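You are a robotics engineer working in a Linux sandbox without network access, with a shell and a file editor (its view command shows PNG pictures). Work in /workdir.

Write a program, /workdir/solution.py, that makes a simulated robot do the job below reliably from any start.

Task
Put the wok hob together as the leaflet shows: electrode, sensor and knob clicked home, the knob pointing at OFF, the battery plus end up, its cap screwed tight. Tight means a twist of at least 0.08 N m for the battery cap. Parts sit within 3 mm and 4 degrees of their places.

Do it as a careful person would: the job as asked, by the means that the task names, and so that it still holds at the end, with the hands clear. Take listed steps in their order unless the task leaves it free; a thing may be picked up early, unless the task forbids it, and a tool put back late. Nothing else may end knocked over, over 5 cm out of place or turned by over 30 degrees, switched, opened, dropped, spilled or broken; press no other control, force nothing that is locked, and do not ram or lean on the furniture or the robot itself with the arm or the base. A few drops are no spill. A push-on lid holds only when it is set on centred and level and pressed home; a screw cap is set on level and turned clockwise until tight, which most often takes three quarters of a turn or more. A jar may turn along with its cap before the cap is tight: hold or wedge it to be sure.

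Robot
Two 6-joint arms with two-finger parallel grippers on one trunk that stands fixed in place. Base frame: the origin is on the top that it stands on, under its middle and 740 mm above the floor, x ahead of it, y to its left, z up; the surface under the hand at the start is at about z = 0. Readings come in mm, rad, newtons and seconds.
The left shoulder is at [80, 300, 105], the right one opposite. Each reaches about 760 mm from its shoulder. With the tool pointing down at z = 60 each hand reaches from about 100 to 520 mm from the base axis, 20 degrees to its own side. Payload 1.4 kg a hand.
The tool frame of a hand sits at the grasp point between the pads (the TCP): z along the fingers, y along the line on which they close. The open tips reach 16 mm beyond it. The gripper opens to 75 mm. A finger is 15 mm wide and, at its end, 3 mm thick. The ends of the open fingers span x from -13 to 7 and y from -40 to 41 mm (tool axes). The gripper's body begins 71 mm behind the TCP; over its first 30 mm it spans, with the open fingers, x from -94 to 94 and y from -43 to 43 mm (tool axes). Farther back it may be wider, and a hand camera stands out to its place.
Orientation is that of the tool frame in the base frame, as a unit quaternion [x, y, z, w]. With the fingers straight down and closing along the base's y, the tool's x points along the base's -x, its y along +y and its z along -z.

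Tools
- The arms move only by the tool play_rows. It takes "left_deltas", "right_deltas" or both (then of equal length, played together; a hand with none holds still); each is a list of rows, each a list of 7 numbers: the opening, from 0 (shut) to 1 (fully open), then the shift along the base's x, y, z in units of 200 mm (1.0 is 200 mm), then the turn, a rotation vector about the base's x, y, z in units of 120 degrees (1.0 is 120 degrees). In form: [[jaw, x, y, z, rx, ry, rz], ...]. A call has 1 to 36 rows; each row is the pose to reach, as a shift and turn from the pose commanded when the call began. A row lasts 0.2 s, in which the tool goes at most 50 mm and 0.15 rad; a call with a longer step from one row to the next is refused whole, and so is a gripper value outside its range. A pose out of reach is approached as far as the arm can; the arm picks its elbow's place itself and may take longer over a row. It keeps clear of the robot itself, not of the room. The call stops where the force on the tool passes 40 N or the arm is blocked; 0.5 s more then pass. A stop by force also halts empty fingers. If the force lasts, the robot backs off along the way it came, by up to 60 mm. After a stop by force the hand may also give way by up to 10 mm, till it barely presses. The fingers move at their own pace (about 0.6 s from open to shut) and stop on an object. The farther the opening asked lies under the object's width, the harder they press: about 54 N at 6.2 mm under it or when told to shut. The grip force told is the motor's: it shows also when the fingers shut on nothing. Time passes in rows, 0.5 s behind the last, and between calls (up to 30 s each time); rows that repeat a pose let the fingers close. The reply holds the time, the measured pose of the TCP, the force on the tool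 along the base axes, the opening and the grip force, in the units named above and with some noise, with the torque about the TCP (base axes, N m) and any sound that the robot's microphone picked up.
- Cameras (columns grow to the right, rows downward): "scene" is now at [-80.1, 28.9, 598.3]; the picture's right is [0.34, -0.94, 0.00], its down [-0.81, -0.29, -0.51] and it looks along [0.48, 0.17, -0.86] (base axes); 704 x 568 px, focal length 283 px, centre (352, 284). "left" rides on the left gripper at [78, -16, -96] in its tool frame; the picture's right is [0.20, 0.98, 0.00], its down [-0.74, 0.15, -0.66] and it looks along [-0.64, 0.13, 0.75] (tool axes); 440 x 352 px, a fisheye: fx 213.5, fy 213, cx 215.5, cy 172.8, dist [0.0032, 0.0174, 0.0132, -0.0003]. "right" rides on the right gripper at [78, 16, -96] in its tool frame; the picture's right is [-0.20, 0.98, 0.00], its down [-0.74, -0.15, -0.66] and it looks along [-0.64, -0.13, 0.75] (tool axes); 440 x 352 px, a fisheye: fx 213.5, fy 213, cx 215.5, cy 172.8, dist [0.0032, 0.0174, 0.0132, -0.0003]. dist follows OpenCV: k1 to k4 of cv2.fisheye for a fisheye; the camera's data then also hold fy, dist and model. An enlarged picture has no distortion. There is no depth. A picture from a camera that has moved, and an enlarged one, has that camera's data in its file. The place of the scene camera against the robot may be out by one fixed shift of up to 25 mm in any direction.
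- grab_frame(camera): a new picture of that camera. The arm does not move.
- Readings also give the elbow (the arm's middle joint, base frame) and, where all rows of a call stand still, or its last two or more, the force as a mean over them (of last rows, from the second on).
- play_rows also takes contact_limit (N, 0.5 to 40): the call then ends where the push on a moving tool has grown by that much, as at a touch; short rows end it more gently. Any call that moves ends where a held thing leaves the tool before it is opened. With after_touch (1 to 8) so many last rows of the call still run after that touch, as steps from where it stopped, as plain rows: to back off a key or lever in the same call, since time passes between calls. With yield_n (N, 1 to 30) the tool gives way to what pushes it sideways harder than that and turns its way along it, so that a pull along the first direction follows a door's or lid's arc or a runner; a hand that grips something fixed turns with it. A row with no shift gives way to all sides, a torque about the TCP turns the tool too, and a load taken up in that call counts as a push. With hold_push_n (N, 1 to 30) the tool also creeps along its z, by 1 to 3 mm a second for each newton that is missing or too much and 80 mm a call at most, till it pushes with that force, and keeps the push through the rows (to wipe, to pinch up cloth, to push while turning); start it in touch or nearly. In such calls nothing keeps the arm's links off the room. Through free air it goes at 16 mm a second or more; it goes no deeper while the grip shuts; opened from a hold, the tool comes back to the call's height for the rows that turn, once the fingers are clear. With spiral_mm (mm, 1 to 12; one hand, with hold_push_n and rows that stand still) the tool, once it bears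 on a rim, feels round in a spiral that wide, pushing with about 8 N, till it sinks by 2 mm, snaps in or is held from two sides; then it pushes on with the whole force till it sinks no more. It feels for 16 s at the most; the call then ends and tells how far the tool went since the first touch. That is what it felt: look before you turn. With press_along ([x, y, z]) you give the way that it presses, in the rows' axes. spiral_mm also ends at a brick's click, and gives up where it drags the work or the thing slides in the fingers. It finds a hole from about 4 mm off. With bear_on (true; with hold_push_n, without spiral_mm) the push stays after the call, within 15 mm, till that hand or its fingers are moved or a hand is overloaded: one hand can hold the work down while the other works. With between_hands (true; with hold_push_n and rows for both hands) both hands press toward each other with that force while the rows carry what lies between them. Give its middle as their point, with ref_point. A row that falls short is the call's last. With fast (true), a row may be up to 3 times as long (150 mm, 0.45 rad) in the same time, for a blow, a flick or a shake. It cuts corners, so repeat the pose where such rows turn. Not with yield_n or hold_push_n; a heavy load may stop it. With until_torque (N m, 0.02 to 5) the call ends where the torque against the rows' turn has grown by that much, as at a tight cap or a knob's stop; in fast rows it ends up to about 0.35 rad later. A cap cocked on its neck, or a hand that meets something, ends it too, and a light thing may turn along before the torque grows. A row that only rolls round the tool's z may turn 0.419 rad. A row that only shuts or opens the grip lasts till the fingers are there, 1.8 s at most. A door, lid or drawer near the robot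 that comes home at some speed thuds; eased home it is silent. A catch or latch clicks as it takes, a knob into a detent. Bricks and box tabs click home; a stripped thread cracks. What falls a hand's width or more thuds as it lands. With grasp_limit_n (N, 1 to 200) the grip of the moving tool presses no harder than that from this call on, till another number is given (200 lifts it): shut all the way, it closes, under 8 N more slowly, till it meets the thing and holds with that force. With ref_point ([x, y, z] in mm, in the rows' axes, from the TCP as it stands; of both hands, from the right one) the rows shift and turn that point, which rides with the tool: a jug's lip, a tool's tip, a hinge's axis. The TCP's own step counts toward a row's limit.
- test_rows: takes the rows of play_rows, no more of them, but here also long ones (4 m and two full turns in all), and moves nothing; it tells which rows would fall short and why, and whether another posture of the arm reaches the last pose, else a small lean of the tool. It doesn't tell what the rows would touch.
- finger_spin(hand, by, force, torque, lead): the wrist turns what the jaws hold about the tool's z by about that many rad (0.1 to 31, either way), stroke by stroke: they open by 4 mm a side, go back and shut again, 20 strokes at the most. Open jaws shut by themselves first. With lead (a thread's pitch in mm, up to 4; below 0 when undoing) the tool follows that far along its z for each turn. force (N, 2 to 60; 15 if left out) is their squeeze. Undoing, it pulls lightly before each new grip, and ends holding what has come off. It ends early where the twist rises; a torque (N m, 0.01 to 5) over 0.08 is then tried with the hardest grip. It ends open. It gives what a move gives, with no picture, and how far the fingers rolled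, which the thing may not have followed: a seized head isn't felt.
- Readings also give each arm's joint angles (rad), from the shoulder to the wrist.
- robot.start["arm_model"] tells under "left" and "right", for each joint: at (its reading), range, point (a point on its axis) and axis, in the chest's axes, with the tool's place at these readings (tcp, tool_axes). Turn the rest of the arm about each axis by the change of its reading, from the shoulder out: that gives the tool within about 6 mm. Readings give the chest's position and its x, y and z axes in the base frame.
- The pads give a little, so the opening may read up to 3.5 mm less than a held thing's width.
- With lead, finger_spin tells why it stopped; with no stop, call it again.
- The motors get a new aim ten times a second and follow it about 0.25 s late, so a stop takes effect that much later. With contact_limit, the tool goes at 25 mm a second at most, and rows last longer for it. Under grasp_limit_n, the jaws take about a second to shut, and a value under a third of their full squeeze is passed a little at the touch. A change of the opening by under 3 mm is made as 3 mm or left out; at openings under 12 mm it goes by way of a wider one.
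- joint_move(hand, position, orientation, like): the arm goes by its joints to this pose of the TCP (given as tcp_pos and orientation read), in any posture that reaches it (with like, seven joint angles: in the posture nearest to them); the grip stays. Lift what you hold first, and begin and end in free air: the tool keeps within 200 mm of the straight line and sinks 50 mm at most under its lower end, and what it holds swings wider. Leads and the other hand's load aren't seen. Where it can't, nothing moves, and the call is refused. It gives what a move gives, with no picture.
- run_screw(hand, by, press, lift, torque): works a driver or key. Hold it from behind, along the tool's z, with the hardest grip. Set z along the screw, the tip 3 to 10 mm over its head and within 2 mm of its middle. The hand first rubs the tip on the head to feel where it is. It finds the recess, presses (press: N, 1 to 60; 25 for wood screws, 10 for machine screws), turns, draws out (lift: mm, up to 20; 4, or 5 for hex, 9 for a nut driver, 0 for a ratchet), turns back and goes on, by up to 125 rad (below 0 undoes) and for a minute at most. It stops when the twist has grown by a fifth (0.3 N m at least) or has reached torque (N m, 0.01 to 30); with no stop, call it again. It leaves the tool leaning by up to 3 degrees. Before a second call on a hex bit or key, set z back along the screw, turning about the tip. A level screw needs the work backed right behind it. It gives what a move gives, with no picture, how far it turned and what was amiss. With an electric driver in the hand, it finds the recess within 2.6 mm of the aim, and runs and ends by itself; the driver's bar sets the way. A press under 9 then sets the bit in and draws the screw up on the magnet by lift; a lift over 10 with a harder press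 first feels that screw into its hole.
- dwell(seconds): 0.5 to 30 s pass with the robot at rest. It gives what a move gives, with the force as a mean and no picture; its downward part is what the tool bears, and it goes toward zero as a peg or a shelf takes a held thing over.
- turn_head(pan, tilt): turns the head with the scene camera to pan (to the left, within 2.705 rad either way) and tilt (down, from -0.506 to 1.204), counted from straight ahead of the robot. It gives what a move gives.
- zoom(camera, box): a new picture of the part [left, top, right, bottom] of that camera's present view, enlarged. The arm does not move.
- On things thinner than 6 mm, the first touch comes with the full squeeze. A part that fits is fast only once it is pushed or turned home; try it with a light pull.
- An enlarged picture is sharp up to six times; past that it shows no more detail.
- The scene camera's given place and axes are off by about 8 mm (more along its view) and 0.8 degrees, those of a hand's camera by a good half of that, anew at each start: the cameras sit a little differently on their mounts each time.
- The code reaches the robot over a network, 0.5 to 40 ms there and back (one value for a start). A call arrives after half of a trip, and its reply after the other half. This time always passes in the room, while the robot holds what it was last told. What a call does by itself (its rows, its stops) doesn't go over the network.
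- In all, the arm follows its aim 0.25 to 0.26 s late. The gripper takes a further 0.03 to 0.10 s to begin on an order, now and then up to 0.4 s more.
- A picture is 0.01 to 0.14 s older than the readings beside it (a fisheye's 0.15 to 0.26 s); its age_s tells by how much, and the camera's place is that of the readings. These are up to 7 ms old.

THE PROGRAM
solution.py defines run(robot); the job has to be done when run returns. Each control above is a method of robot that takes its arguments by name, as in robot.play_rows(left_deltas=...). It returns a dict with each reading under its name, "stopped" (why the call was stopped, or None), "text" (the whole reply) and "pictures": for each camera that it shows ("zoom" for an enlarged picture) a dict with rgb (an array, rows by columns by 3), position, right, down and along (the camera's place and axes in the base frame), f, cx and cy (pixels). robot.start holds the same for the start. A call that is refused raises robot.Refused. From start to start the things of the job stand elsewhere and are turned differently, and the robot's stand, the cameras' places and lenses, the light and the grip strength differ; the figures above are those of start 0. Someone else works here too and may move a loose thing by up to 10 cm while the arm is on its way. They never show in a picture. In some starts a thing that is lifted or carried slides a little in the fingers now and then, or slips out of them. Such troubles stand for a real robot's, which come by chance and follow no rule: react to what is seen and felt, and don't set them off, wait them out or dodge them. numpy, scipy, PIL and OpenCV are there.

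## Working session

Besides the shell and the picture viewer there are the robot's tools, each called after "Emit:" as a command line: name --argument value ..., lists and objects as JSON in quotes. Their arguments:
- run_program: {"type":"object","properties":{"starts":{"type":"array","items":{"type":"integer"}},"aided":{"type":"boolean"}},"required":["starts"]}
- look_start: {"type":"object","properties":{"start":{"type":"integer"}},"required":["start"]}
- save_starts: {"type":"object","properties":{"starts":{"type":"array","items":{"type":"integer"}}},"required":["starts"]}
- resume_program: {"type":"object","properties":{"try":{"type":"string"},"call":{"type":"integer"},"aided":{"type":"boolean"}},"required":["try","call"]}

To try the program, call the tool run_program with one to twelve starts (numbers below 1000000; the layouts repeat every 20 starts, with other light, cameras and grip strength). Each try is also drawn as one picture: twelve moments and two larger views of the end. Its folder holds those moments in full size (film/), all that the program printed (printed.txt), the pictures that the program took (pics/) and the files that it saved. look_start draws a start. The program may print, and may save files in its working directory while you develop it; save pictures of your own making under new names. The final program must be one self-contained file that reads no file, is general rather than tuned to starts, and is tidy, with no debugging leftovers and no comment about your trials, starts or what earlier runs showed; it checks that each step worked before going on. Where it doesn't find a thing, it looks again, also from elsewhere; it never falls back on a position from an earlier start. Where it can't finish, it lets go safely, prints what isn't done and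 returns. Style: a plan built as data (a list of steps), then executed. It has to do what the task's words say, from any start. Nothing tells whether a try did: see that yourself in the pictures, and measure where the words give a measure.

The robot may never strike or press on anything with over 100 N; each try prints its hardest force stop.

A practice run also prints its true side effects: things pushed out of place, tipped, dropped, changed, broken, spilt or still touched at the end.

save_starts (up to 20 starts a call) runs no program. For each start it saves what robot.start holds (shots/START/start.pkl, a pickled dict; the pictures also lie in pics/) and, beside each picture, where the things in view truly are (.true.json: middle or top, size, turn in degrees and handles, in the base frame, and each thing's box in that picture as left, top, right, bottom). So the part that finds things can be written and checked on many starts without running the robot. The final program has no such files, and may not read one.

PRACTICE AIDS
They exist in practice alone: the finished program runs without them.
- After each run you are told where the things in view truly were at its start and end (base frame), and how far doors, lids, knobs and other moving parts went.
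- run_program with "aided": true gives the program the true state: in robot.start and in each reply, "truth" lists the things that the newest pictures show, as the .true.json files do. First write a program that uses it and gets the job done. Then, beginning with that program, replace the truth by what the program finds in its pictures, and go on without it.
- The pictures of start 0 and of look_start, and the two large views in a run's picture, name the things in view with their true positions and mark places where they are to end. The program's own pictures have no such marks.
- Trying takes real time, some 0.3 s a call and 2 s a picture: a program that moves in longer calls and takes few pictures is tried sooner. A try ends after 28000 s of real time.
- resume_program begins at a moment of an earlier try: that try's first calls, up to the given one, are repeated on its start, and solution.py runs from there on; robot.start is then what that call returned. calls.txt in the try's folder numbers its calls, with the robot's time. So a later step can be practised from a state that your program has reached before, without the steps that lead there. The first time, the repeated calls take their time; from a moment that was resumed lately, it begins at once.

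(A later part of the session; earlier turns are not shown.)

View /workdir/pics/m.png

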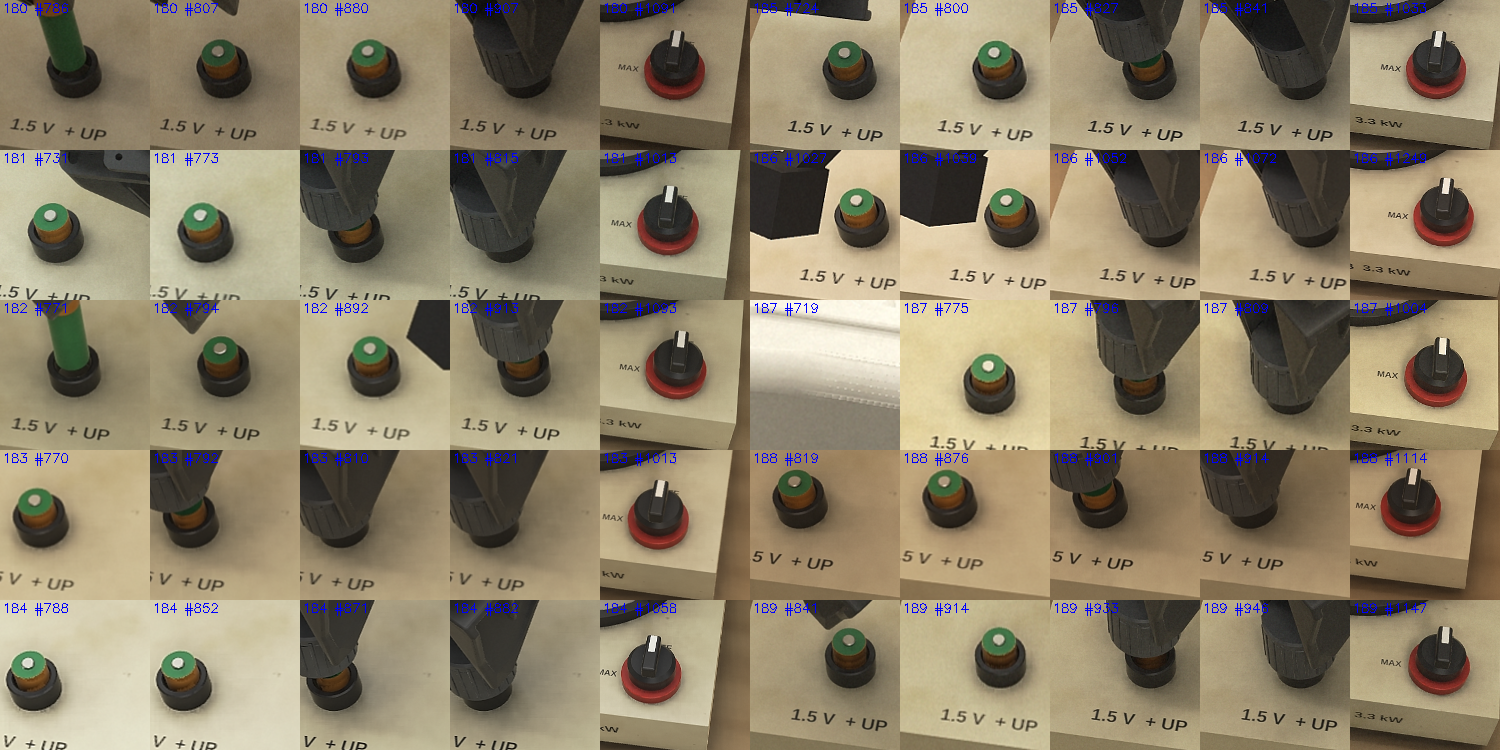

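Emit:
run_program --starts '[190,191,192,193,194,195,196,197,198,199]'

```text
start 190: the program ran to its end; ended at 936 s after 982 calls; force stops 0; side effects: none; picture: runs/051_start190/film.png
truly, at the start (base frame, mm): burner head middle [464.0, -175.0, 32.0], turned -90.0 degrees; flame ring middle [464.0, -308.0, 19.0], turned -90.0 degrees; ring cover middle [321.0, -286.0, 19.0], turned -6.0 degrees; inner flame crown middle [204.0, -127.0, 12.0], turned -180.0 degrees; inner flame cover middle [167.0, -335.0, 8.0], turned -3.0 degrees; wok stand middle [420.0, 285.0, 49.0], turned -90.0 degrees; knob collar middle [280.0, 316.0, 17.0], turned -17.0 degrees; hob battery middle [247.0, -335.0, 37.0], turned -90.0 degrees; spark electrode middle [278.0, -159.0, 18.0], turned -116.0 degrees; flame sensor middle [183.0, -234.0, 7.0], turned -166.0 degrees; hob knob middle [204.0, 187.0, 20.0], turned -88.0 degrees; battery cap middle [252.0, 458.0, 13.0], turned -50.0 degrees; orange t-shirt middle [368.0, -478.0, 36.0], its own corners (two of the hem, then the upper outer ends) [[372.0, -557.0, 5.0], [364.0, -485.0, 5.0], [466.0, -429.0, 5.0], [291.0, -533.0, 5.0]], the middle of its top edge [391.0, -394.0, 9.0], 21% lying open; washing basket middle [377.0, -481.0, 40.0], turned 0.0 degrees; gas rail leaflet middle [641.0, 265.0, 133.0], turned -90.0 degrees; wok hob case middle [372.0, 30.0, 53.0], turned -90.0 degrees
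truly, at the end (base frame, mm): burner head middle [407.0, 30.0, 100.0], turned -58.0 degrees; flame ring middle [406.0, 30.0, 105.0], turned -40.0 degrees; ring cover middle [405.0, 30.0, 113.0], turned 63.0 degrees; inner flame crown middle [407.0, 30.0, 121.0], turned 176.0 degrees; inner flame cover middle [407.0, 30.0, 133.0], turned -36.0 degrees; wok stand middle [407.0, 30.0, 109.0], turned -89.0 degrees; knob collar middle [271.0, -45.0, 77.0], turned -104.0 degrees; hob battery middle [272.0, 105.0, 67.0], turned 19.0 degrees; spark electrode middle [361.0, 74.0, 97.0], turned 82.0 degrees; flame sensor middle [361.0, -14.0, 98.0], turned -35.0 degrees; hob knob middle [272.0, -45.0, 95.0], turned -89.0 degrees; battery cap middle [272.0, 105.0, 85.0], turned -154.0 degrees; orange t-shirt middle [368.0, -478.0, 36.0], its own corners (two of the hem, then the upper outer ends) [[372.0, -557.0, 5.0], [364.0, -485.0, 5.0], [466.0, -429.0, 5.0], [291.0, -533.0, 5.0]], the middle of its top edge [391.0, -394.0, 9.0], 21% lying open; washing basket middle [377.0, -481.0, 40.0], turned 0.0 degrees; checked tea towel middle [405.0, 570.0, 21.0], its own corners [[261.0, 570.0, 1.0], [417.0, 506.0, 1.0], [503.0, 634.0, 1.0], [368.0, 613.0, 4.0]], 22% lying open; gas rail leaflet middle [641.0, 265.0, 133.0], turned -90.0 degrees
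The hob is assembled.

start 191: the program ran to its end; ended at 991 s after 1013 calls; force stops 0; side effects: none; picture: runs/051_start191/film.png
truly, at the start (base frame, mm): burner head middle [464.0, 25.0, 32.0], turned -90.0 degrees; flame ring middle [464.0, -108.0, 19.0], turned -90.0 degrees; ring cover middle [323.0, -92.0, 19.0], turned -18.0 degrees; inner flame crown middle [371.0, 21.0, 23.0], turned 141.0 degrees; inner flame cover middle [158.0, -62.0, 8.0], turned 108.0 degrees; wok stand middle [420.0, 485.0, 49.0], turned -90.0 degrees; knob collar middle [317.0, 635.0, 14.0], turned 33.0 degrees; hob battery middle [175.0, -148.0, 25.0], turned -69.0 degrees; spark electrode middle [206.0, 58.0, 6.0], turned 159.0 degrees; flame sensor middle [203.0, -115.0, 10.0], turned -164.0 degrees; battery cap middle [197.0, 529.0, 13.0], turned -67.0 degrees; orange t-shirt middle [368.0, -278.0, 36.0], its own corners (two of the hem, then the upper outer ends) [[372.0, -357.0, 5.0], [364.0, -285.0, 5.0], [466.0, -229.0, 5.0], [291.0, -333.0, 5.0]], the middle of its top edge [391.0, -194.0, 9.0], 21% lying open; wok hob case middle [372.0, 230.0, 53.0], turned -90.0 degrees; washing basket middle [377.0, -281.0, 40.0], turned 0.0 degrees; wok hob work board middle [372.0, 230.0, 13.0], turned -90.0 degrees; gas rail leaflet middle [641.0, 465.0, 133.0], turned -90.0 degrees
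truly, at the end (base frame, mm): burner head middle [406.0, 230.0, 100.0], turned -66.0 degrees; flame ring middle [406.0, 230.0, 105.0], turned -46.0 degrees; ring cover middle [406.0, 231.0, 113.0], turned 41.0 degrees; inner flame crown middle [406.0, 230.0, 121.0], turned 127.0 degrees; inner flame cover middle [405.0, 230.0, 133.0], turned 179.0 degrees; wok stand middle [407.0, 231.0, 109.0], turned -180.0 degrees; knob collar middle [272.0, 155.0, 77.0], turned -129.0 degrees; hob battery middle [271.0, 305.0, 67.0], turned 38.0 degrees; spark electrode middle [361.0, 274.0, 97.0], turned 164.0 degrees; flame sensor middle [361.0, 186.0, 98.0], turned -95.0 degrees; hob knob middle [272.0, 155.0, 95.0], turned -91.0 degrees; battery cap middle [272.0, 305.0, 85.0], turned -69.0 degrees; wok hob case middle [372.0, 230.0, 53.0], turned -90.0 degrees; orange t-shirt middle [368.0, -278.0, 36.0], its own corners (two of the hem, then the upper outer ends) [[372.0, -357.0, 5.0], [364.0, -285.0, 5.0], [466.0, -229.0, 5.0], [291.0, -333.0, 5.0]], the middle of its top edge [391.0, -194.0, 9.0], 21% lying open; washing basket middle [377.0, -281.0, 40.0], turned 0.0 degrees; wok hob work board middle [372.0, 230.0, 13.0], turned -90.0 degrees
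The hob is assembled.

start 192: the program ran to its end; ended at 871 s after 946 calls; force stops 0; side effects: none; picture: runs/051_start192/film.png
truly, at the start (base frame, mm): burner head middle [464.0, 25.0, 32.0], turned -90.0 degrees; flame ring middle [464.0, -108.0, 19.0], turned -90.0 degrees; ring cover middle [336.0, -108.0, 19.0], turned -90.0 degrees; inner flame crown middle [348.0, 1.0, 23.0], turned -94.0 degrees; inner flame cover middle [227.0, 58.0, 20.0], turned 147.0 degrees; wok stand middle [420.0, 485.0, 49.0], turned -90.0 degrees; knob collar middle [382.0, 622.0, 17.0], turned -16.0 degrees; hob battery middle [176.0, -138.0, 25.0], turned -159.0 degrees; spark electrode middle [155.0, -41.0, 6.0], turned -159.0 degrees; flame sensor middle [158.0, -87.0, 7.0], turned 58.0 degrees; hob knob middle [206.0, 446.0, 21.0], turned -94.0 degrees; battery cap middle [172.0, 597.0, 13.0], turned -35.0 degrees; orange t-shirt middle [368.0, -278.0, 36.0], its own corners (two of the hem, then the upper outer ends) [[372.0, -357.0, 5.0], [364.0, -285.0, 5.0], [466.0, -229.0, 5.0], [291.0, -333.0, 5.0]], the middle of its top edge [391.0, -194.0, 9.0], 21% lying open; wok hob case middle [372.0, 230.0, 53.0], turned -90.0 degrees; washing basket middle [377.0, -281.0, 40.0], turned 0.0 degrees; wok hob work board middle [372.0, 230.0, 13.0], turned -90.0 degrees
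truly, at the end (base frame, mm): burner head middle [407.0, 230.0, 100.0], turned -76.0 degrees; flame ring middle [408.0, 230.0, 105.0], turned -43.0 degrees; ring cover middle [407.0, 229.0, 113.0], turned -45.0 degrees; inner flame crown middle [407.0, 231.0, 121.0], turned -75.0 degrees; inner flame cover middle [407.0, 231.0, 133.0], turned -146.0 degrees; wok stand middle [408.0, 231.0, 109.0], turned -180.0 degrees; knob collar middle [272.0, 155.0, 77.0], turned -98.0 degrees; hob battery middle [271.0, 304.0, 67.0], turned -69.0 degrees; spark electrode middle [361.0, 274.0, 97.0], turned -129.0 degrees; flame sensor middle [361.0, 186.0, 98.0], turned -117.0 degrees; hob knob middle [272.0, 155.0, 95.0], turned -91.0 degrees; battery cap middle [272.0, 305.0, 85.0], turned -108.0 degrees; orange t-shirt middle [368.0, -278.0, 36.0], its own corners (two of the hem, then the upper outer ends) [[372.0, -357.0, 5.0], [364.0, -285.0, 5.0], [466.0, -229.0, 5.0], [291.0, -333.0, 5.0]], the middle of its top edge [391.0, -194.0, 9.0], 21% lying open; washing basket middle [377.0, -281.0, 40.0], turned 0.0 degrees; wok hob case middle [372.0, 230.0, 53.0], turned -90.0 degrees; wok hob work board middle [372.0, 230.0, 13.0], turned -90.0 degrees
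The hob is assembled.

start 193: the program ran to its end; ended at 1074 s after 1167 calls; force stops 0; side effects: none; picture: runs/051_start193/film.png
truly, at the start (base frame, mm): burner head middle [464.0, -75.0, 32.0], turned -90.0 degrees; flame ring middle [464.0, -208.0, 19.0], turned -90.0 degrees; ring cover middle [336.0, -208.0, 19.0], turned -90.0 degrees; inner flame crown middle [369.0, -40.0, 23.0], turned 75.0 degrees; inner flame cover middle [257.0, -67.0, 20.0], turned -162.0 degrees; wok stand middle [408.0, 401.0, 49.0], turned -179.0 degrees; knob collar middle [262.0, 390.0, 17.0], turned -90.0 degrees; hob battery middle [188.0, -274.0, 25.0], turned 158.0 degrees; spark electrode middle [206.0, -130.0, 6.0], turned -24.0 degrees; flame sensor middle [182.0, -191.0, 7.0], turned -61.0 degrees; hob knob middle [186.0, 274.0, 13.0], turned 53.0 degrees; battery cap middle [197.0, 440.0, 13.0], turned -167.0 degrees; orange t-shirt middle [368.0, -378.0, 36.0], its own corners (two of the hem, then the upper outer ends) [[372.0, -457.0, 5.0], [364.0, -385.0, 5.0], [466.0, -329.0, 5.0], [291.0, -433.0, 5.0]], the middle of its top edge [391.0, -294.0, 9.0], 21% lying open; washing basket middle [377.0, -381.0, 40.0], turned 0.0 degrees; wok hob case middle [372.0, 130.0, 53.0], turned -90.0 degrees; wok hob work board middle [372.0, 130.0, 13.0], turned -90.0 degrees
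truly, at the end (base frame, mm): burner head middle [407.0, 130.0, 100.0], turned -70.0 degrees; flame ring middle [407.0, 130.0, 105.0], turned -10.0 degrees; ring cover middle [407.0, 130.0, 113.0], turned -28.0 degrees; inner flame crown middle [407.0, 130.0, 121.0], turned 113.0 degrees; inner flame cover middle [407.0, 130.0, 133.0], turned -139.0 degrees; wok stand middle [407.0, 131.0, 109.0], turned 90.0 degrees; knob collar middle [272.0, 55.0, 77.0], turned 174.0 degrees; hob battery middle [272.0, 205.0, 67.0], turned -89.0 degrees; spark electrode middle [361.0, 174.0, 97.0], turned 147.0 degrees; flame sensor middle [361.0, 86.0, 98.0], turned -61.0 degrees; hob knob middle [272.0, 55.0, 95.0], turned -91.0 degrees; battery cap middle [272.0, 205.0, 85.0], turned 171.0 degrees; orange t-shirt middle [368.0, -378.0, 36.0], its own corners (two of the hem, then the upper outer ends) [[372.0, -457.0, 5.0], [364.0, -385.0, 5.0], [466.0, -329.0, 5.0], [291.0, -433.0, 5.0]], the middle of its top edge [391.0, -294.0, 9.0], 21% lying open; washing basket middle [377.0, -381.0, 40.0], turned 0.0 degrees; gas rail leaflet middle [641.0, 365.0, 133.0], turned -90.0 degrees; wok hob case middle [372.0, 130.0, 53.0], turned -90.0 degrees
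truly, parts that move: light switch rocker turns from -7 (shut) to 7 (open) degrees: 7 at the start, 7 to 7 on the way, 7 at the end
The hob is assembled.

start 194: the program ran to its end; ended at 1092 s after 1197 calls; force stops 0; side effects: none; picture: runs/051_start194/film.png
truly, at the start (base frame, mm): burner head middle [457.0, -89.0, 32.0], turned -2.0 degrees; flame ring middle [464.0, -208.0, 19.0], turned -90.0 degrees; ring cover middle [336.0, -208.0, 19.0], turned -90.0 degrees; inner flame crown middle [323.0, -44.0, 23.0], turned -50.0 degrees; inner flame cover middle [173.0, -43.0, 8.0], turned -159.0 degrees; wok stand middle [420.0, 385.0, 49.0], turned -90.0 degrees; knob collar middle [262.0, 390.0, 17.0], turned -90.0 degrees; hob battery middle [170.0, -239.0, 25.0], turned -67.0 degrees; spark electrode middle [164.0, -137.0, 6.0], turned 109.0 degrees; flame sensor middle [247.0, -180.0, 36.0], turned -90.0 degrees; hob knob middle [186.0, 258.0, 13.0], turned 98.0 degrees; orange t-shirt middle [368.0, -378.0, 36.0], its own corners (two of the hem, then the upper outer ends) [[372.0, -457.0, 5.0], [364.0, -385.0, 5.0], [466.0, -329.0, 5.0], [291.0, -433.0, 5.0]], the middle of its top edge [391.0, -294.0, 9.0], 21% lying open; washing basket middle [377.0, -381.0, 40.0], turned 0.0 degrees; wok hob case middle [372.0, 130.0, 53.0], turned -90.0 degrees; wok hob work board middle [372.0, 130.0, 13.0], turned -90.0 degrees; gas rail leaflet middle [641.0, 365.0, 133.0], turned -90.0 degrees
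truly, at the end (base frame, mm): burner head middle [406.0, 130.0, 100.0], turned 17.0 degrees; flame ring middle [406.0, 131.0, 105.0], turned -20.0 degrees; ring cover middle [407.0, 130.0, 113.0], turned -26.0 degrees; inner flame crown middle [406.0, 131.0, 121.0], turned 18.0 degrees; inner flame cover middle [406.0, 131.0, 133.0], turned -117.0 degrees; wok stand middle [407.0, 131.0, 109.0], turned -180.0 degrees; knob collar middle [272.0, 55.0, 77.0], turned -172.0 degrees; spark electrode middle [361.0, 174.0, 97.0], turned 95.0 degrees; flame sensor middle [361.0, 86.0, 98.0], turned -54.0 degrees; hob knob middle [272.0, 55.0, 95.0], turned -89.0 degrees; battery cap middle [272.0, 205.0, 85.0], turned -85.0 degrees; orange t-shirt middle [368.0, -378.0, 36.0], its own corners (two of the hem, then the upper outer ends) [[372.0, -457.0, 5.0], [364.0, -385.0, 5.0], [466.0, -329.0, 5.0], [291.0, -433.0, 5.0]], the middle of its top edge [391.0, -294.0, 9.0], 21% lying open; washing basket middle [377.0, -381.0, 40.0], turned 0.0 degrees; wok hob case middle [372.0, 130.0, 53.0], turned -90.0 degrees; gas rail leaflet middle [641.0, 365.0, 133.0], turned -90.0 degrees; light switch rocker middle [735.0, -400.0, 583.0], turned to 7.0 degrees (shut -7.0, open 7.0)
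truly, parts that move: light switch rocker turns from -7 (shut) to 7 (open) degrees: 7 at the start, 7 to 7 on the way, 7 at the end
electrode: the left arm was halted: stopped in row 1 (left hand): the held thing left the tool; the commanded pose is now the measured one
flame ring: the flame ring is not where it was
The hob is assembled.

start 195: the program ran to its end; ended at 928 s after 953 calls; force stops 0; side effects: none; picture: runs/051_start195/film.png
truly, at the start (base frame, mm): burner head middle [464.0, -225.0, 32.0], turned -90.0 degrees; flame ring middle [464.0, -358.0, 19.0], turned -90.0 degrees; ring cover middle [336.0, -358.0, 19.0], turned -90.0 degrees; inner flame crown middle [187.0, -177.0, 11.0], turned 70.0 degrees; inner flame cover middle [161.0, -264.0, 8.0], turned -31.0 degrees; wok stand middle [433.0, 282.0, 49.0], turned -94.0 degrees; knob collar middle [280.0, 255.0, 17.0], turned 120.0 degrees; spark electrode middle [278.0, -269.0, 18.0], turned -178.0 degrees; flame sensor middle [201.0, -331.0, 7.0], turned 62.0 degrees; hob knob middle [163.0, 184.0, 13.0], turned 14.0 degrees; battery cap middle [224.0, 340.0, 25.0], turned -103.0 degrees; wok hob leaflet middle [641.0, -255.0, 133.0], turned -90.0 degrees; checked tea towel middle [405.0, 520.0, 21.0], its own corners [[261.0, 520.0, 1.0], [417.0, 456.0, 1.0], [503.0, 584.0, 1.0], [368.0, 563.0, 4.0]], 22% lying open; orange t-shirt middle [368.0, -528.0, 36.0], its own corners (two of the hem, then the upper outer ends) [[372.0, -607.0, 5.0], [364.0, -535.0, 5.0], [466.0, -479.0, 5.0], [291.0, -583.0, 5.0]], the middle of its top edge [391.0, -444.0, 9.0], 21% lying open; gas rail leaflet middle [641.0, 215.0, 133.0], turned -90.0 degrees; washing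 basket middle [377.0, -531.0, 40.0], turned 0.0 degrees
truly, at the end (base frame, mm): burner head middle [407.0, -20.0, 100.0], turned -74.0 degrees; flame ring middle [407.0, -21.0, 105.0], turned -31.0 degrees; ring cover middle [408.0, -20.0, 113.0], turned -16.0 degrees; inner flame crown middle [407.0, -20.0, 121.0], turned 111.0 degrees; inner flame cover middle [407.0, -20.0, 133.0], turned 61.0 degrees; wok stand middle [408.0, -20.0, 109.0], turned -180.0 degrees; knob collar middle [272.0, -95.0, 77.0], turned 107.0 degrees; hob battery middle [272.0, 55.0, 67.0], turned 126.0 degrees; spark electrode middle [361.0, 24.0, 97.0], turned 11.0 degrees; flame sensor middle [361.0, -64.0, 98.0], turned -64.0 degrees; hob knob middle [272.0, -95.0, 95.0], turned -90.0 degrees; battery cap middle [272.0, 55.0, 85.0], turned 156.0 degrees; orange t-shirt middle [368.0, -528.0, 36.0], its own corners (two of the hem, then the upper outer ends) [[372.0, -607.0, 5.0], [364.0, -535.0, 5.0], [466.0, -479.0, 5.0], [291.0, -583.0, 5.0]], the middle of its top edge [391.0, -444.0, 9.0], 21% lying open; checked tea towel middle [405.0, 520.0, 21.0], its own corners [[261.0, 520.0, 1.0], [417.0, 456.0, 1.0], [503.0, 584.0, 1.0], [368.0, 563.0, 4.0]], 22% lying open; washing basket middle [377.0, -531.0, 40.0], turned 0.0 degrees
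The hob is assembled.

start 196: the program ran to its end; ended at 1000 s after 1008 calls; force stops 0; side effects: none; picture: runs/051_start196/film.png
truly, at the start (base frame, mm): burner head middle [464.0, -75.0, 32.0], turned -90.0 degrees; flame ring middle [464.0, -208.0, 19.0], turned -90.0 degrees; ring cover middle [336.0, -208.0, 19.0], turned -90.0 degrees; inner flame crown middle [384.0, -70.0, 23.0], turned -179.0 degrees; inner flame cover middle [149.0, -67.0, 8.0], turned 77.0 degrees; wok stand middle [420.0, 456.0, 49.0], turned -90.0 degrees; knob collar middle [262.0, 390.0, 17.0], turned -90.0 degrees; hob battery middle [150.0, -255.0, 25.0], turned 104.0 degrees; spark electrode middle [203.0, -71.0, 6.0], turned -173.0 degrees; flame sensor middle [205.0, -205.0, 6.0], turned -159.0 degrees; hob knob middle [219.0, 318.0, 25.0], turned -155.0 degrees; orange t-shirt middle [368.0, -378.0, 36.0], its own corners (two of the hem, then the upper outer ends) [[372.0, -457.0, 5.0], [364.0, -385.0, 5.0], [466.0, -329.0, 5.0], [291.0, -433.0, 5.0]], the middle of its top edge [391.0, -294.0, 9.0], 21% lying open; washing basket middle [377.0, -381.0, 40.0], turned 0.0 degrees; wok hob case middle [372.0, 130.0, 53.0], turned -90.0 degrees; wok hob work board middle [372.0, 130.0, 13.0], turned -90.0 degrees; gas rail leaflet middle [641.0, 365.0, 133.0], turned -90.0 degrees
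truly, at the end (base frame, mm): burner head middle [407.0, 130.0, 100.0], turned -85.0 degrees; flame ring middle [408.0, 129.0, 105.0], turned -13.0 degrees; ring cover middle [407.0, 130.0, 113.0], turned -69.0 degrees; inner flame crown middle [408.0, 131.0, 121.0], turned -96.0 degrees; inner flame cover middle [408.0, 131.0, 133.0], turned 120.0 degrees; wok stand middle [408.0, 130.0, 109.0], turned -180.0 degrees; knob collar middle [271.0, 55.0, 77.0], turned 171.0 degrees; spark electrode middle [361.0, 174.0, 97.0], turned 96.0 degrees; flame sensor middle [361.0, 86.0, 98.0], turned -26.0 degrees; hob knob middle [272.0, 55.0, 95.0], turned -90.0 degrees; battery cap middle [272.0, 205.0, 85.0], turned -105.0 degrees; orange t-shirt middle [368.0, -378.0, 36.0], its own corners (two of the hem, then the upper outer ends) [[372.0, -457.0, 5.0], [364.0, -385.0, 5.0], [466.0, -329.0, 5.0], [291.0, -433.0, 5.0]], the middle of its top edge [391.0, -294.0, 9.0], 21% lying open; washing basket middle [377.0, -381.0, 40.0], turned 0.0 degrees; gas rail leaflet middle [641.0, 365.0, 133.0], turned -90.0 degrees; wok hob case middle [372.0, 130.0, 53.0], turned -90.0 degrees; light switch rocker middle [735.0, -400.0, 583.0], turned to 7.0 degrees (shut -7.0, open 7.0)
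truly, parts that move: light switch rocker turns from -7 (shut) to 7 (open) degrees: 7 at the start, 7 to 7 on the way, 7 at the end
sensor: the sensor is not where it was
crown: the left arm was halted: stopped in row 6 (left hand): the held thing left the tool; the commanded pose is now the measured one
The hob is assembled.

start 197: the program ran to its end; ended at 904 s after 897 calls; force stops 0; side effects: none; picture: runs/051_start197/film.png
truly, at the start (base frame, mm): burner head middle [464.0, -175.0, 32.0], turned -90.0 degrees; flame ring middle [464.0, -308.0, 19.0], turned -90.0 degrees; ring cover middle [336.0, -308.0, 19.0], turned -90.0 degrees; inner flame crown middle [368.0, -164.0, 23.0], turned -161.0 degrees; inner flame cover middle [234.0, -137.0, 20.0], turned -8.0 degrees; wok stand middle [420.0, 285.0, 49.0], turned -90.0 degrees; knob collar middle [276.0, 302.0, 17.0], turned -81.0 degrees; hob battery middle [195.0, -375.0, 25.0], turned 68.0 degrees; spark electrode middle [173.0, -235.0, 6.0], turned -167.0 degrees; flame sensor middle [159.0, -286.0, 7.0], turned -40.0 degrees; hob knob middle [157.0, 156.0, 13.0], turned 66.0 degrees; battery cap middle [188.0, 399.0, 13.0], turned 1.0 degrees; orange t-shirt middle [368.0, -478.0, 36.0], its own corners (two of the hem, then the upper outer ends) [[372.0, -557.0, 5.0], [364.0, -485.0, 5.0], [466.0, -429.0, 5.0], [291.0, -533.0, 5.0]], the middle of its top edge [391.0, -394.0, 9.0], 21% lying open; washing basket middle [377.0, -481.0, 40.0], turned 0.0 degrees; gas rail leaflet middle [641.0, 265.0, 133.0], turned -90.0 degrees; wok hob leaflet middle [651.0, -191.0, 133.0], turned -91.0 degrees
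truly, at the end (base frame, mm): burner head middle [407.0, 30.0, 100.0], turned -63.0 degrees; flame ring middle [407.0, 30.0, 105.0], turned -30.0 degrees; ring cover middle [408.0, 30.0, 113.0], turned -24.0 degrees; inner flame crown middle [407.0, 30.0, 121.0], turned -143.0 degrees; inner flame cover middle [407.0, 30.0, 133.0], turned -44.0 degrees; wok stand middle [408.0, 31.0, 109.0], turned -90.0 degrees; knob collar middle [272.0, -45.0, 77.0], turned -166.0 degrees; hob battery middle [272.0, 105.0, 67.0], turned -131.0 degrees; spark electrode middle [361.0, 74.0, 97.0], turned 156.0 degrees; flame sensor middle [361.0, -14.0, 98.0], turned -139.0 degrees; hob knob middle [272.0, -45.0, 95.0], turned -90.0 degrees; battery cap middle [272.0, 105.0, 85.0], turned -126.0 degrees; orange t-shirt middle [368.0, -478.0, 36.0], its own corners (two of the hem, then the upper outer ends) [[372.0, -557.0, 5.0], [364.0, -485.0, 5.0], [466.0, -429.0, 5.0], [291.0, -533.0, 5.0]], the middle of its top edge [391.0, -394.0, 9.0], 21% lying open; washing basket middle [377.0, -481.0, 40.0], turned 0.0 degrees; checked tea towel middle [405.0, 570.0, 21.0], its own corners [[261.0, 570.0, 1.0], [417.0, 506.0, 1.0], [503.0, 634.0, 1.0], [368.0, 613.0, 4.0]], 22% lying open; gas rail leaflet middle [641.0, 265.0, 133.0], turned -90.0 degrees
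The hob is assembled.

start 198: the program ran to its end; ended at 1065 s after 1117 calls; force stops 0; side effects: none; picture: runs/051_start198/film.png
truly, at the start (base frame, mm): burner head middle [464.0, -75.0, 32.0], turned -90.0 degrees; flame ring middle [464.0, -208.0, 19.0], turned -90.0 degrees; ring cover middle [336.0, -208.0, 19.0], turned -90.0 degrees; inner flame crown middle [305.0, -114.0, 23.0], turned 149.0 degrees; inner flame cover middle [154.0, -257.0, 8.0], turned 27.0 degrees; wok stand middle [420.0, 385.0, 49.0], turned -90.0 degrees; knob collar middle [262.0, 390.0, 17.0], turned -90.0 degrees; hob battery middle [209.0, -236.0, 25.0], turned -65.0 degrees; spark electrode middle [205.0, -99.0, 6.0], turned -19.0 degrees; flame sensor middle [153.0, -157.0, 7.0], turned -68.0 degrees; hob knob middle [158.0, 235.0, 13.0], turned 45.0 degrees; battery cap middle [196.0, 473.0, 13.0], turned 45.0 degrees; orange t-shirt middle [368.0, -378.0, 36.0], its own corners (two of the hem, then the upper outer ends) [[372.0, -457.0, 5.0], [364.0, -385.0, 5.0], [466.0, -329.0, 5.0], [291.0, -433.0, 5.0]], the middle of its top edge [391.0, -294.0, 9.0], 21% lying open; washing basket middle [377.0, -381.0, 40.0], turned 0.0 degrees; wok hob case middle [372.0, 130.0, 53.0], turned -90.0 degrees; wok hob work board middle [372.0, 130.0, 13.0], turned -90.0 degrees
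truly, at the end (base frame, mm): burner head middle [407.0, 130.0, 100.0], turned -104.0 degrees; flame ring middle [408.0, 131.0, 105.0], turned -21.0 degrees; ring cover middle [408.0, 129.0, 113.0], turned -30.0 degrees; inner flame crown middle [407.0, 131.0, 121.0], turned 161.0 degrees; inner flame cover middle [407.0, 131.0, 133.0], turned -58.0 degrees; wok stand middle [407.0, 130.0, 109.0], turned -180.0 degrees; knob collar middle [271.0, 55.0, 77.0], turned 176.0 degrees; spark electrode middle [361.0, 174.0, 97.0], turned 114.0 degrees; flame sensor middle [361.0, 86.0, 98.0], turned -75.0 degrees; hob knob middle [272.0, 55.0, 95.0], turned -90.0 degrees; battery cap middle [272.0, 205.0, 85.0], turned -2.0 degrees; orange t-shirt middle [368.0, -378.0, 36.0], its own corners (two of the hem, then the upper outer ends) [[372.0, -457.0, 5.0], [364.0, -385.0, 5.0], [466.0, -329.0, 5.0], [291.0, -433.0, 5.0]], the middle of its top edge [391.0, -294.0, 9.0], 21% lying open; washing basket middle [377.0, -381.0, 40.0], turned 0.0 degrees; wok hob case middle [372.0, 130.0, 53.0], turned -90.0 degrees; gas rail leaflet middle [641.0, 365.0, 133.0], turned -90.0 degrees; light switch rocker middle [735.0, -400.0, 583.0], turned to 7.0 degrees (shut -7.0, open 7.0)
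truly, parts that move: light switch rocker turns from -7 (shut) to 7 (open) degrees: 7 at the start, 7 to 7 on the way, 7 at the end
burner head: the fingers do not get down around the burner head
The hob is assembled.

start 199: the program ran to its end; ended at 981 s after 1020 calls; force stops 0; side effects: none; picture: runs/051_start199/film.png
truly, at the start (base frame, mm): burner head middle [451.0, -170.0, 32.0], turned -180.0 degrees; flame ring middle [464.0, -308.0, 19.0], turned -90.0 degrees; ring cover middle [336.0, -308.0, 19.0], turned -90.0 degrees; inner flame crown middle [352.0, -170.0, 23.0], turned -90.0 degrees; inner flame cover middle [184.0, -305.0, 8.0], turned -9.0 degrees; wok stand middle [420.0, 285.0, 49.0], turned -90.0 degrees; knob collar middle [262.0, 290.0, 17.0], turned -90.0 degrees; spark electrode middle [231.0, -194.0, 18.0], turned 97.0 degrees; flame sensor middle [160.0, -222.0, 7.0], turned 161.0 degrees; hob knob middle [262.0, 210.0, 25.0], turned -65.0 degrees; battery cap middle [182.0, 336.0, 13.0], turned 168.0 degrees; orange t-shirt middle [368.0, -478.0, 36.0], its own corners (two of the hem, then the upper outer ends) [[372.0, -557.0, 5.0], [364.0, -485.0, 5.0], [466.0, -429.0, 5.0], [291.0, -533.0, 5.0]], the middle of its top edge [391.0, -394.0, 9.0], 21% lying open; washing basket middle [377.0, -481.0, 40.0], turned 0.0 degrees; gas rail leaflet middle [641.0, 265.0, 133.0], turned -90.0 degrees; wok hob leaflet middle [649.0, -237.0, 133.0], turned -91.0 degrees; wok hob case middle [372.0, 30.0, 53.0], turned -90.0 degrees
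truly, at the end (base frame, mm): burner head middle [406.0, 30.0, 100.0], turned -150.0 degrees; flame ring middle [406.0, 29.0, 105.0], turned -37.0 degrees; ring cover middle [408.0, 30.0, 113.0], turned -18.0 degrees; inner flame crown middle [406.0, 30.0, 121.0], turned -76.0 degrees; inner flame cover middle [406.0, 30.0, 133.0], turned -59.0 degrees; wok stand middle [408.0, 31.0, 109.0], turned -90.0 degrees; knob collar middle [272.0, -46.0, 77.0], turned 179.0 degrees; hob battery middle [271.0, 105.0, 67.0], turned -56.0 degrees; spark electrode middle [361.0, 74.0, 97.0], turned -173.0 degrees; flame sensor middle [361.0, -14.0, 98.0], turned -106.0 degrees; hob knob middle [272.0, -45.0, 95.0], turned -90.0 degrees; battery cap middle [272.0, 105.0, 85.0], turned -27.0 degrees; orange t-shirt middle [368.0, -478.0, 36.0], its own corners (two of the hem, then the upper outer ends) [[372.0, -557.0, 5.0], [364.0, -485.0, 5.0], [466.0, -429.0, 5.0], [291.0, -533.0, 5.0]], the middle of its top edge [391.0, -394.0, 9.0], 21% lying open; washing basket middle [377.0, -481.0, 40.0], turned 0.0 degrees; checked tea towel middle [405.0, 570.0, 21.0], its own corners [[261.0, 570.0, 1.0], [417.0, 506.0, 1.0], [503.0, 634.0, 1.0], [368.0, 613.0, 4.0]], 22% lying open; gas rail leaflet middle [641.0, 265.0, 133.0], turned -90.0 degrees
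The hob is assembled.
```

```bash
cd /workdir/dev; python vf2.py 051; cmp /workdir/solution.py /workdir/runs/051_start199/solution.py && cmp /workdir/solution.py final_d.py && echo same; grep -nE 'open\(|truth|pickle|\.json|import os|start[0-9]|trial|debug|TODO' /workdir/solution.py; grep -n 'print(' /workdir/solution.py; grep -n '^TIGHT' /workdir/solution.py; python -m pyflakes /workdir/solution.py 2>&1 | head; grep -n '#' /workdir/solution.py | cut -c1-170
```

```text
same
2517:            print(f'{step.part}: {trouble}')
2525:        print(trouble)
2530:    print('Not done: ' + ', '.join(left) if left else 'The hob is assembled.')
2051:TIGHT = 0.25    # N m: well over what the cap needs, so that the joints' friction can't pass for it
python3.13: No module named pyflakes
13:# ---------------------------------------------------------------- poses (mm, rad)
94:# ---------------------------------------------------------------- solids
255:# ---------------------------------------------------------------- the hob, its parts and the gripper
256:# The world frame is the hob's: on the table under the middle of the case, x toward its back, y to the left.
313:# A finger's cross-sections along the tool's z: z, span in x, span in y from the pad outward.
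321:PAD = np.array([-0.5, 0, 10.0])     # the middle of a fingertip's pad in the tool's frame
329:# ---------------------------------------------------------------- pictures and edge fitting
519:    scale: float = 1.0      # pixels for each unit of the reach of a search
526:    borne: np.ndarray       # for each sight, how many of the expected outline points the picture bears out
562:# ---------------------------------------------------------------- arms
568:MISHAPS = (Trouble, ValueError, cv2.error)      # the last two: a picture or a posture with which nothing can be computed
703:    # Balls that cover the links: link, first centre, last centre, number, radius.
708:    STIFFNESS = np.array([80, 80, 80, 10, 10, 10])      # of the motors, N m a radian
863:# ---------------------------------------------------------------- the work cell: moving about and looking
883:OVER_FINGERS = 20 * DEG * X     # the turn from a hand camera's axis to where its view is free
972:        self.setbacks = []      # tool poses at which something went wrong
1003:    # ------------------------------------------------------------ free moves
1066:    # ------------------------------------------------------------ pictures
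1152:    # ------------------------------------------------------------ getting to know the place
1231:# ---------------------------------------------------------------- the parts and the ways to hold them
1286:    rests: tuple = (0, 90, 180)     # the tilts, in degrees, at which it may be put down
1287:    symmetry: int = 24              # in how many turns about its axis it looks alike; 24 stands for round
1290:    reversible: bool = False        # alike either way up
1291:    pivot: float = None             # the height about which it can be turned over and still show much the same outline
1297:    fast: bool = False              # clicked home or screwed tight
1376:# ---------------------------------------------------------------- measuring parts
1382:    share: float        # of its outline that the pictures show
1383:    lack: float         # the share that they ought to show and don't; both are small for a hidden part
1468:# ---------------------------------------------------------------- searching for parts
1470:# Ranges of lightness, redness and blueness, as logarithms against the colour of the board's wood.
1596:        favour = 0.06 * sunk + 0.05 * (T[2, 2] < -0.99) - 0.003 * lean     # for poses that plainer ones can mimic
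1786:# ---------------------------------------------------------------- choosing arm, hold and stopovers
1788:LIFT = 30.0         # how far over a thing the hand arrives and leaves
1790:SNUG, CRAMPED = -0.12, -0.5     # measures of room, as Stop.ease gives them
1945:        # onward[k]: the cost of finishing from each hold with at most k stopovers; hence[k]: the same from each stop.
2049:# ---------------------------------------------------------------- taking a part and putting it in
2051:TIGHT = 0.25    # N m: well over what the cap needs, so that the joints' friction can't pass for it
2058:    place: tuple            # the seat's x and y on the hob
2059:    height: float           # of the part's foot when it is home
2060:    depth: float            # how far it slides from its first touch till it is home
2061:    rise: float             # how far over its seat it is brought in
2062:    into: str = None        # the loose part, if any, into which it fits closely
2063:    fixing: str = None      # 'click' or 'screw', if it doesn't simply rest there
2064:    drop: float = 0.0       # how much of its way it goes after the fingers have let go
2065:    play: float = 0.0       # how loosely it sits there
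2109:        self.origin = None      # the tool's pose where the part was taken, as long as the hand alone bears the part
2141:    # ------------------------------------------------------------ taking hold
2196:    # ------------------------------------------------------------ carrying
2252:    # ------------------------------------------------------------ seating
2365:    # ------------------------------------------------------------ letting go
2451:# ---------------------------------------------------------------- the plan
```

View /workdir/pics/m.png

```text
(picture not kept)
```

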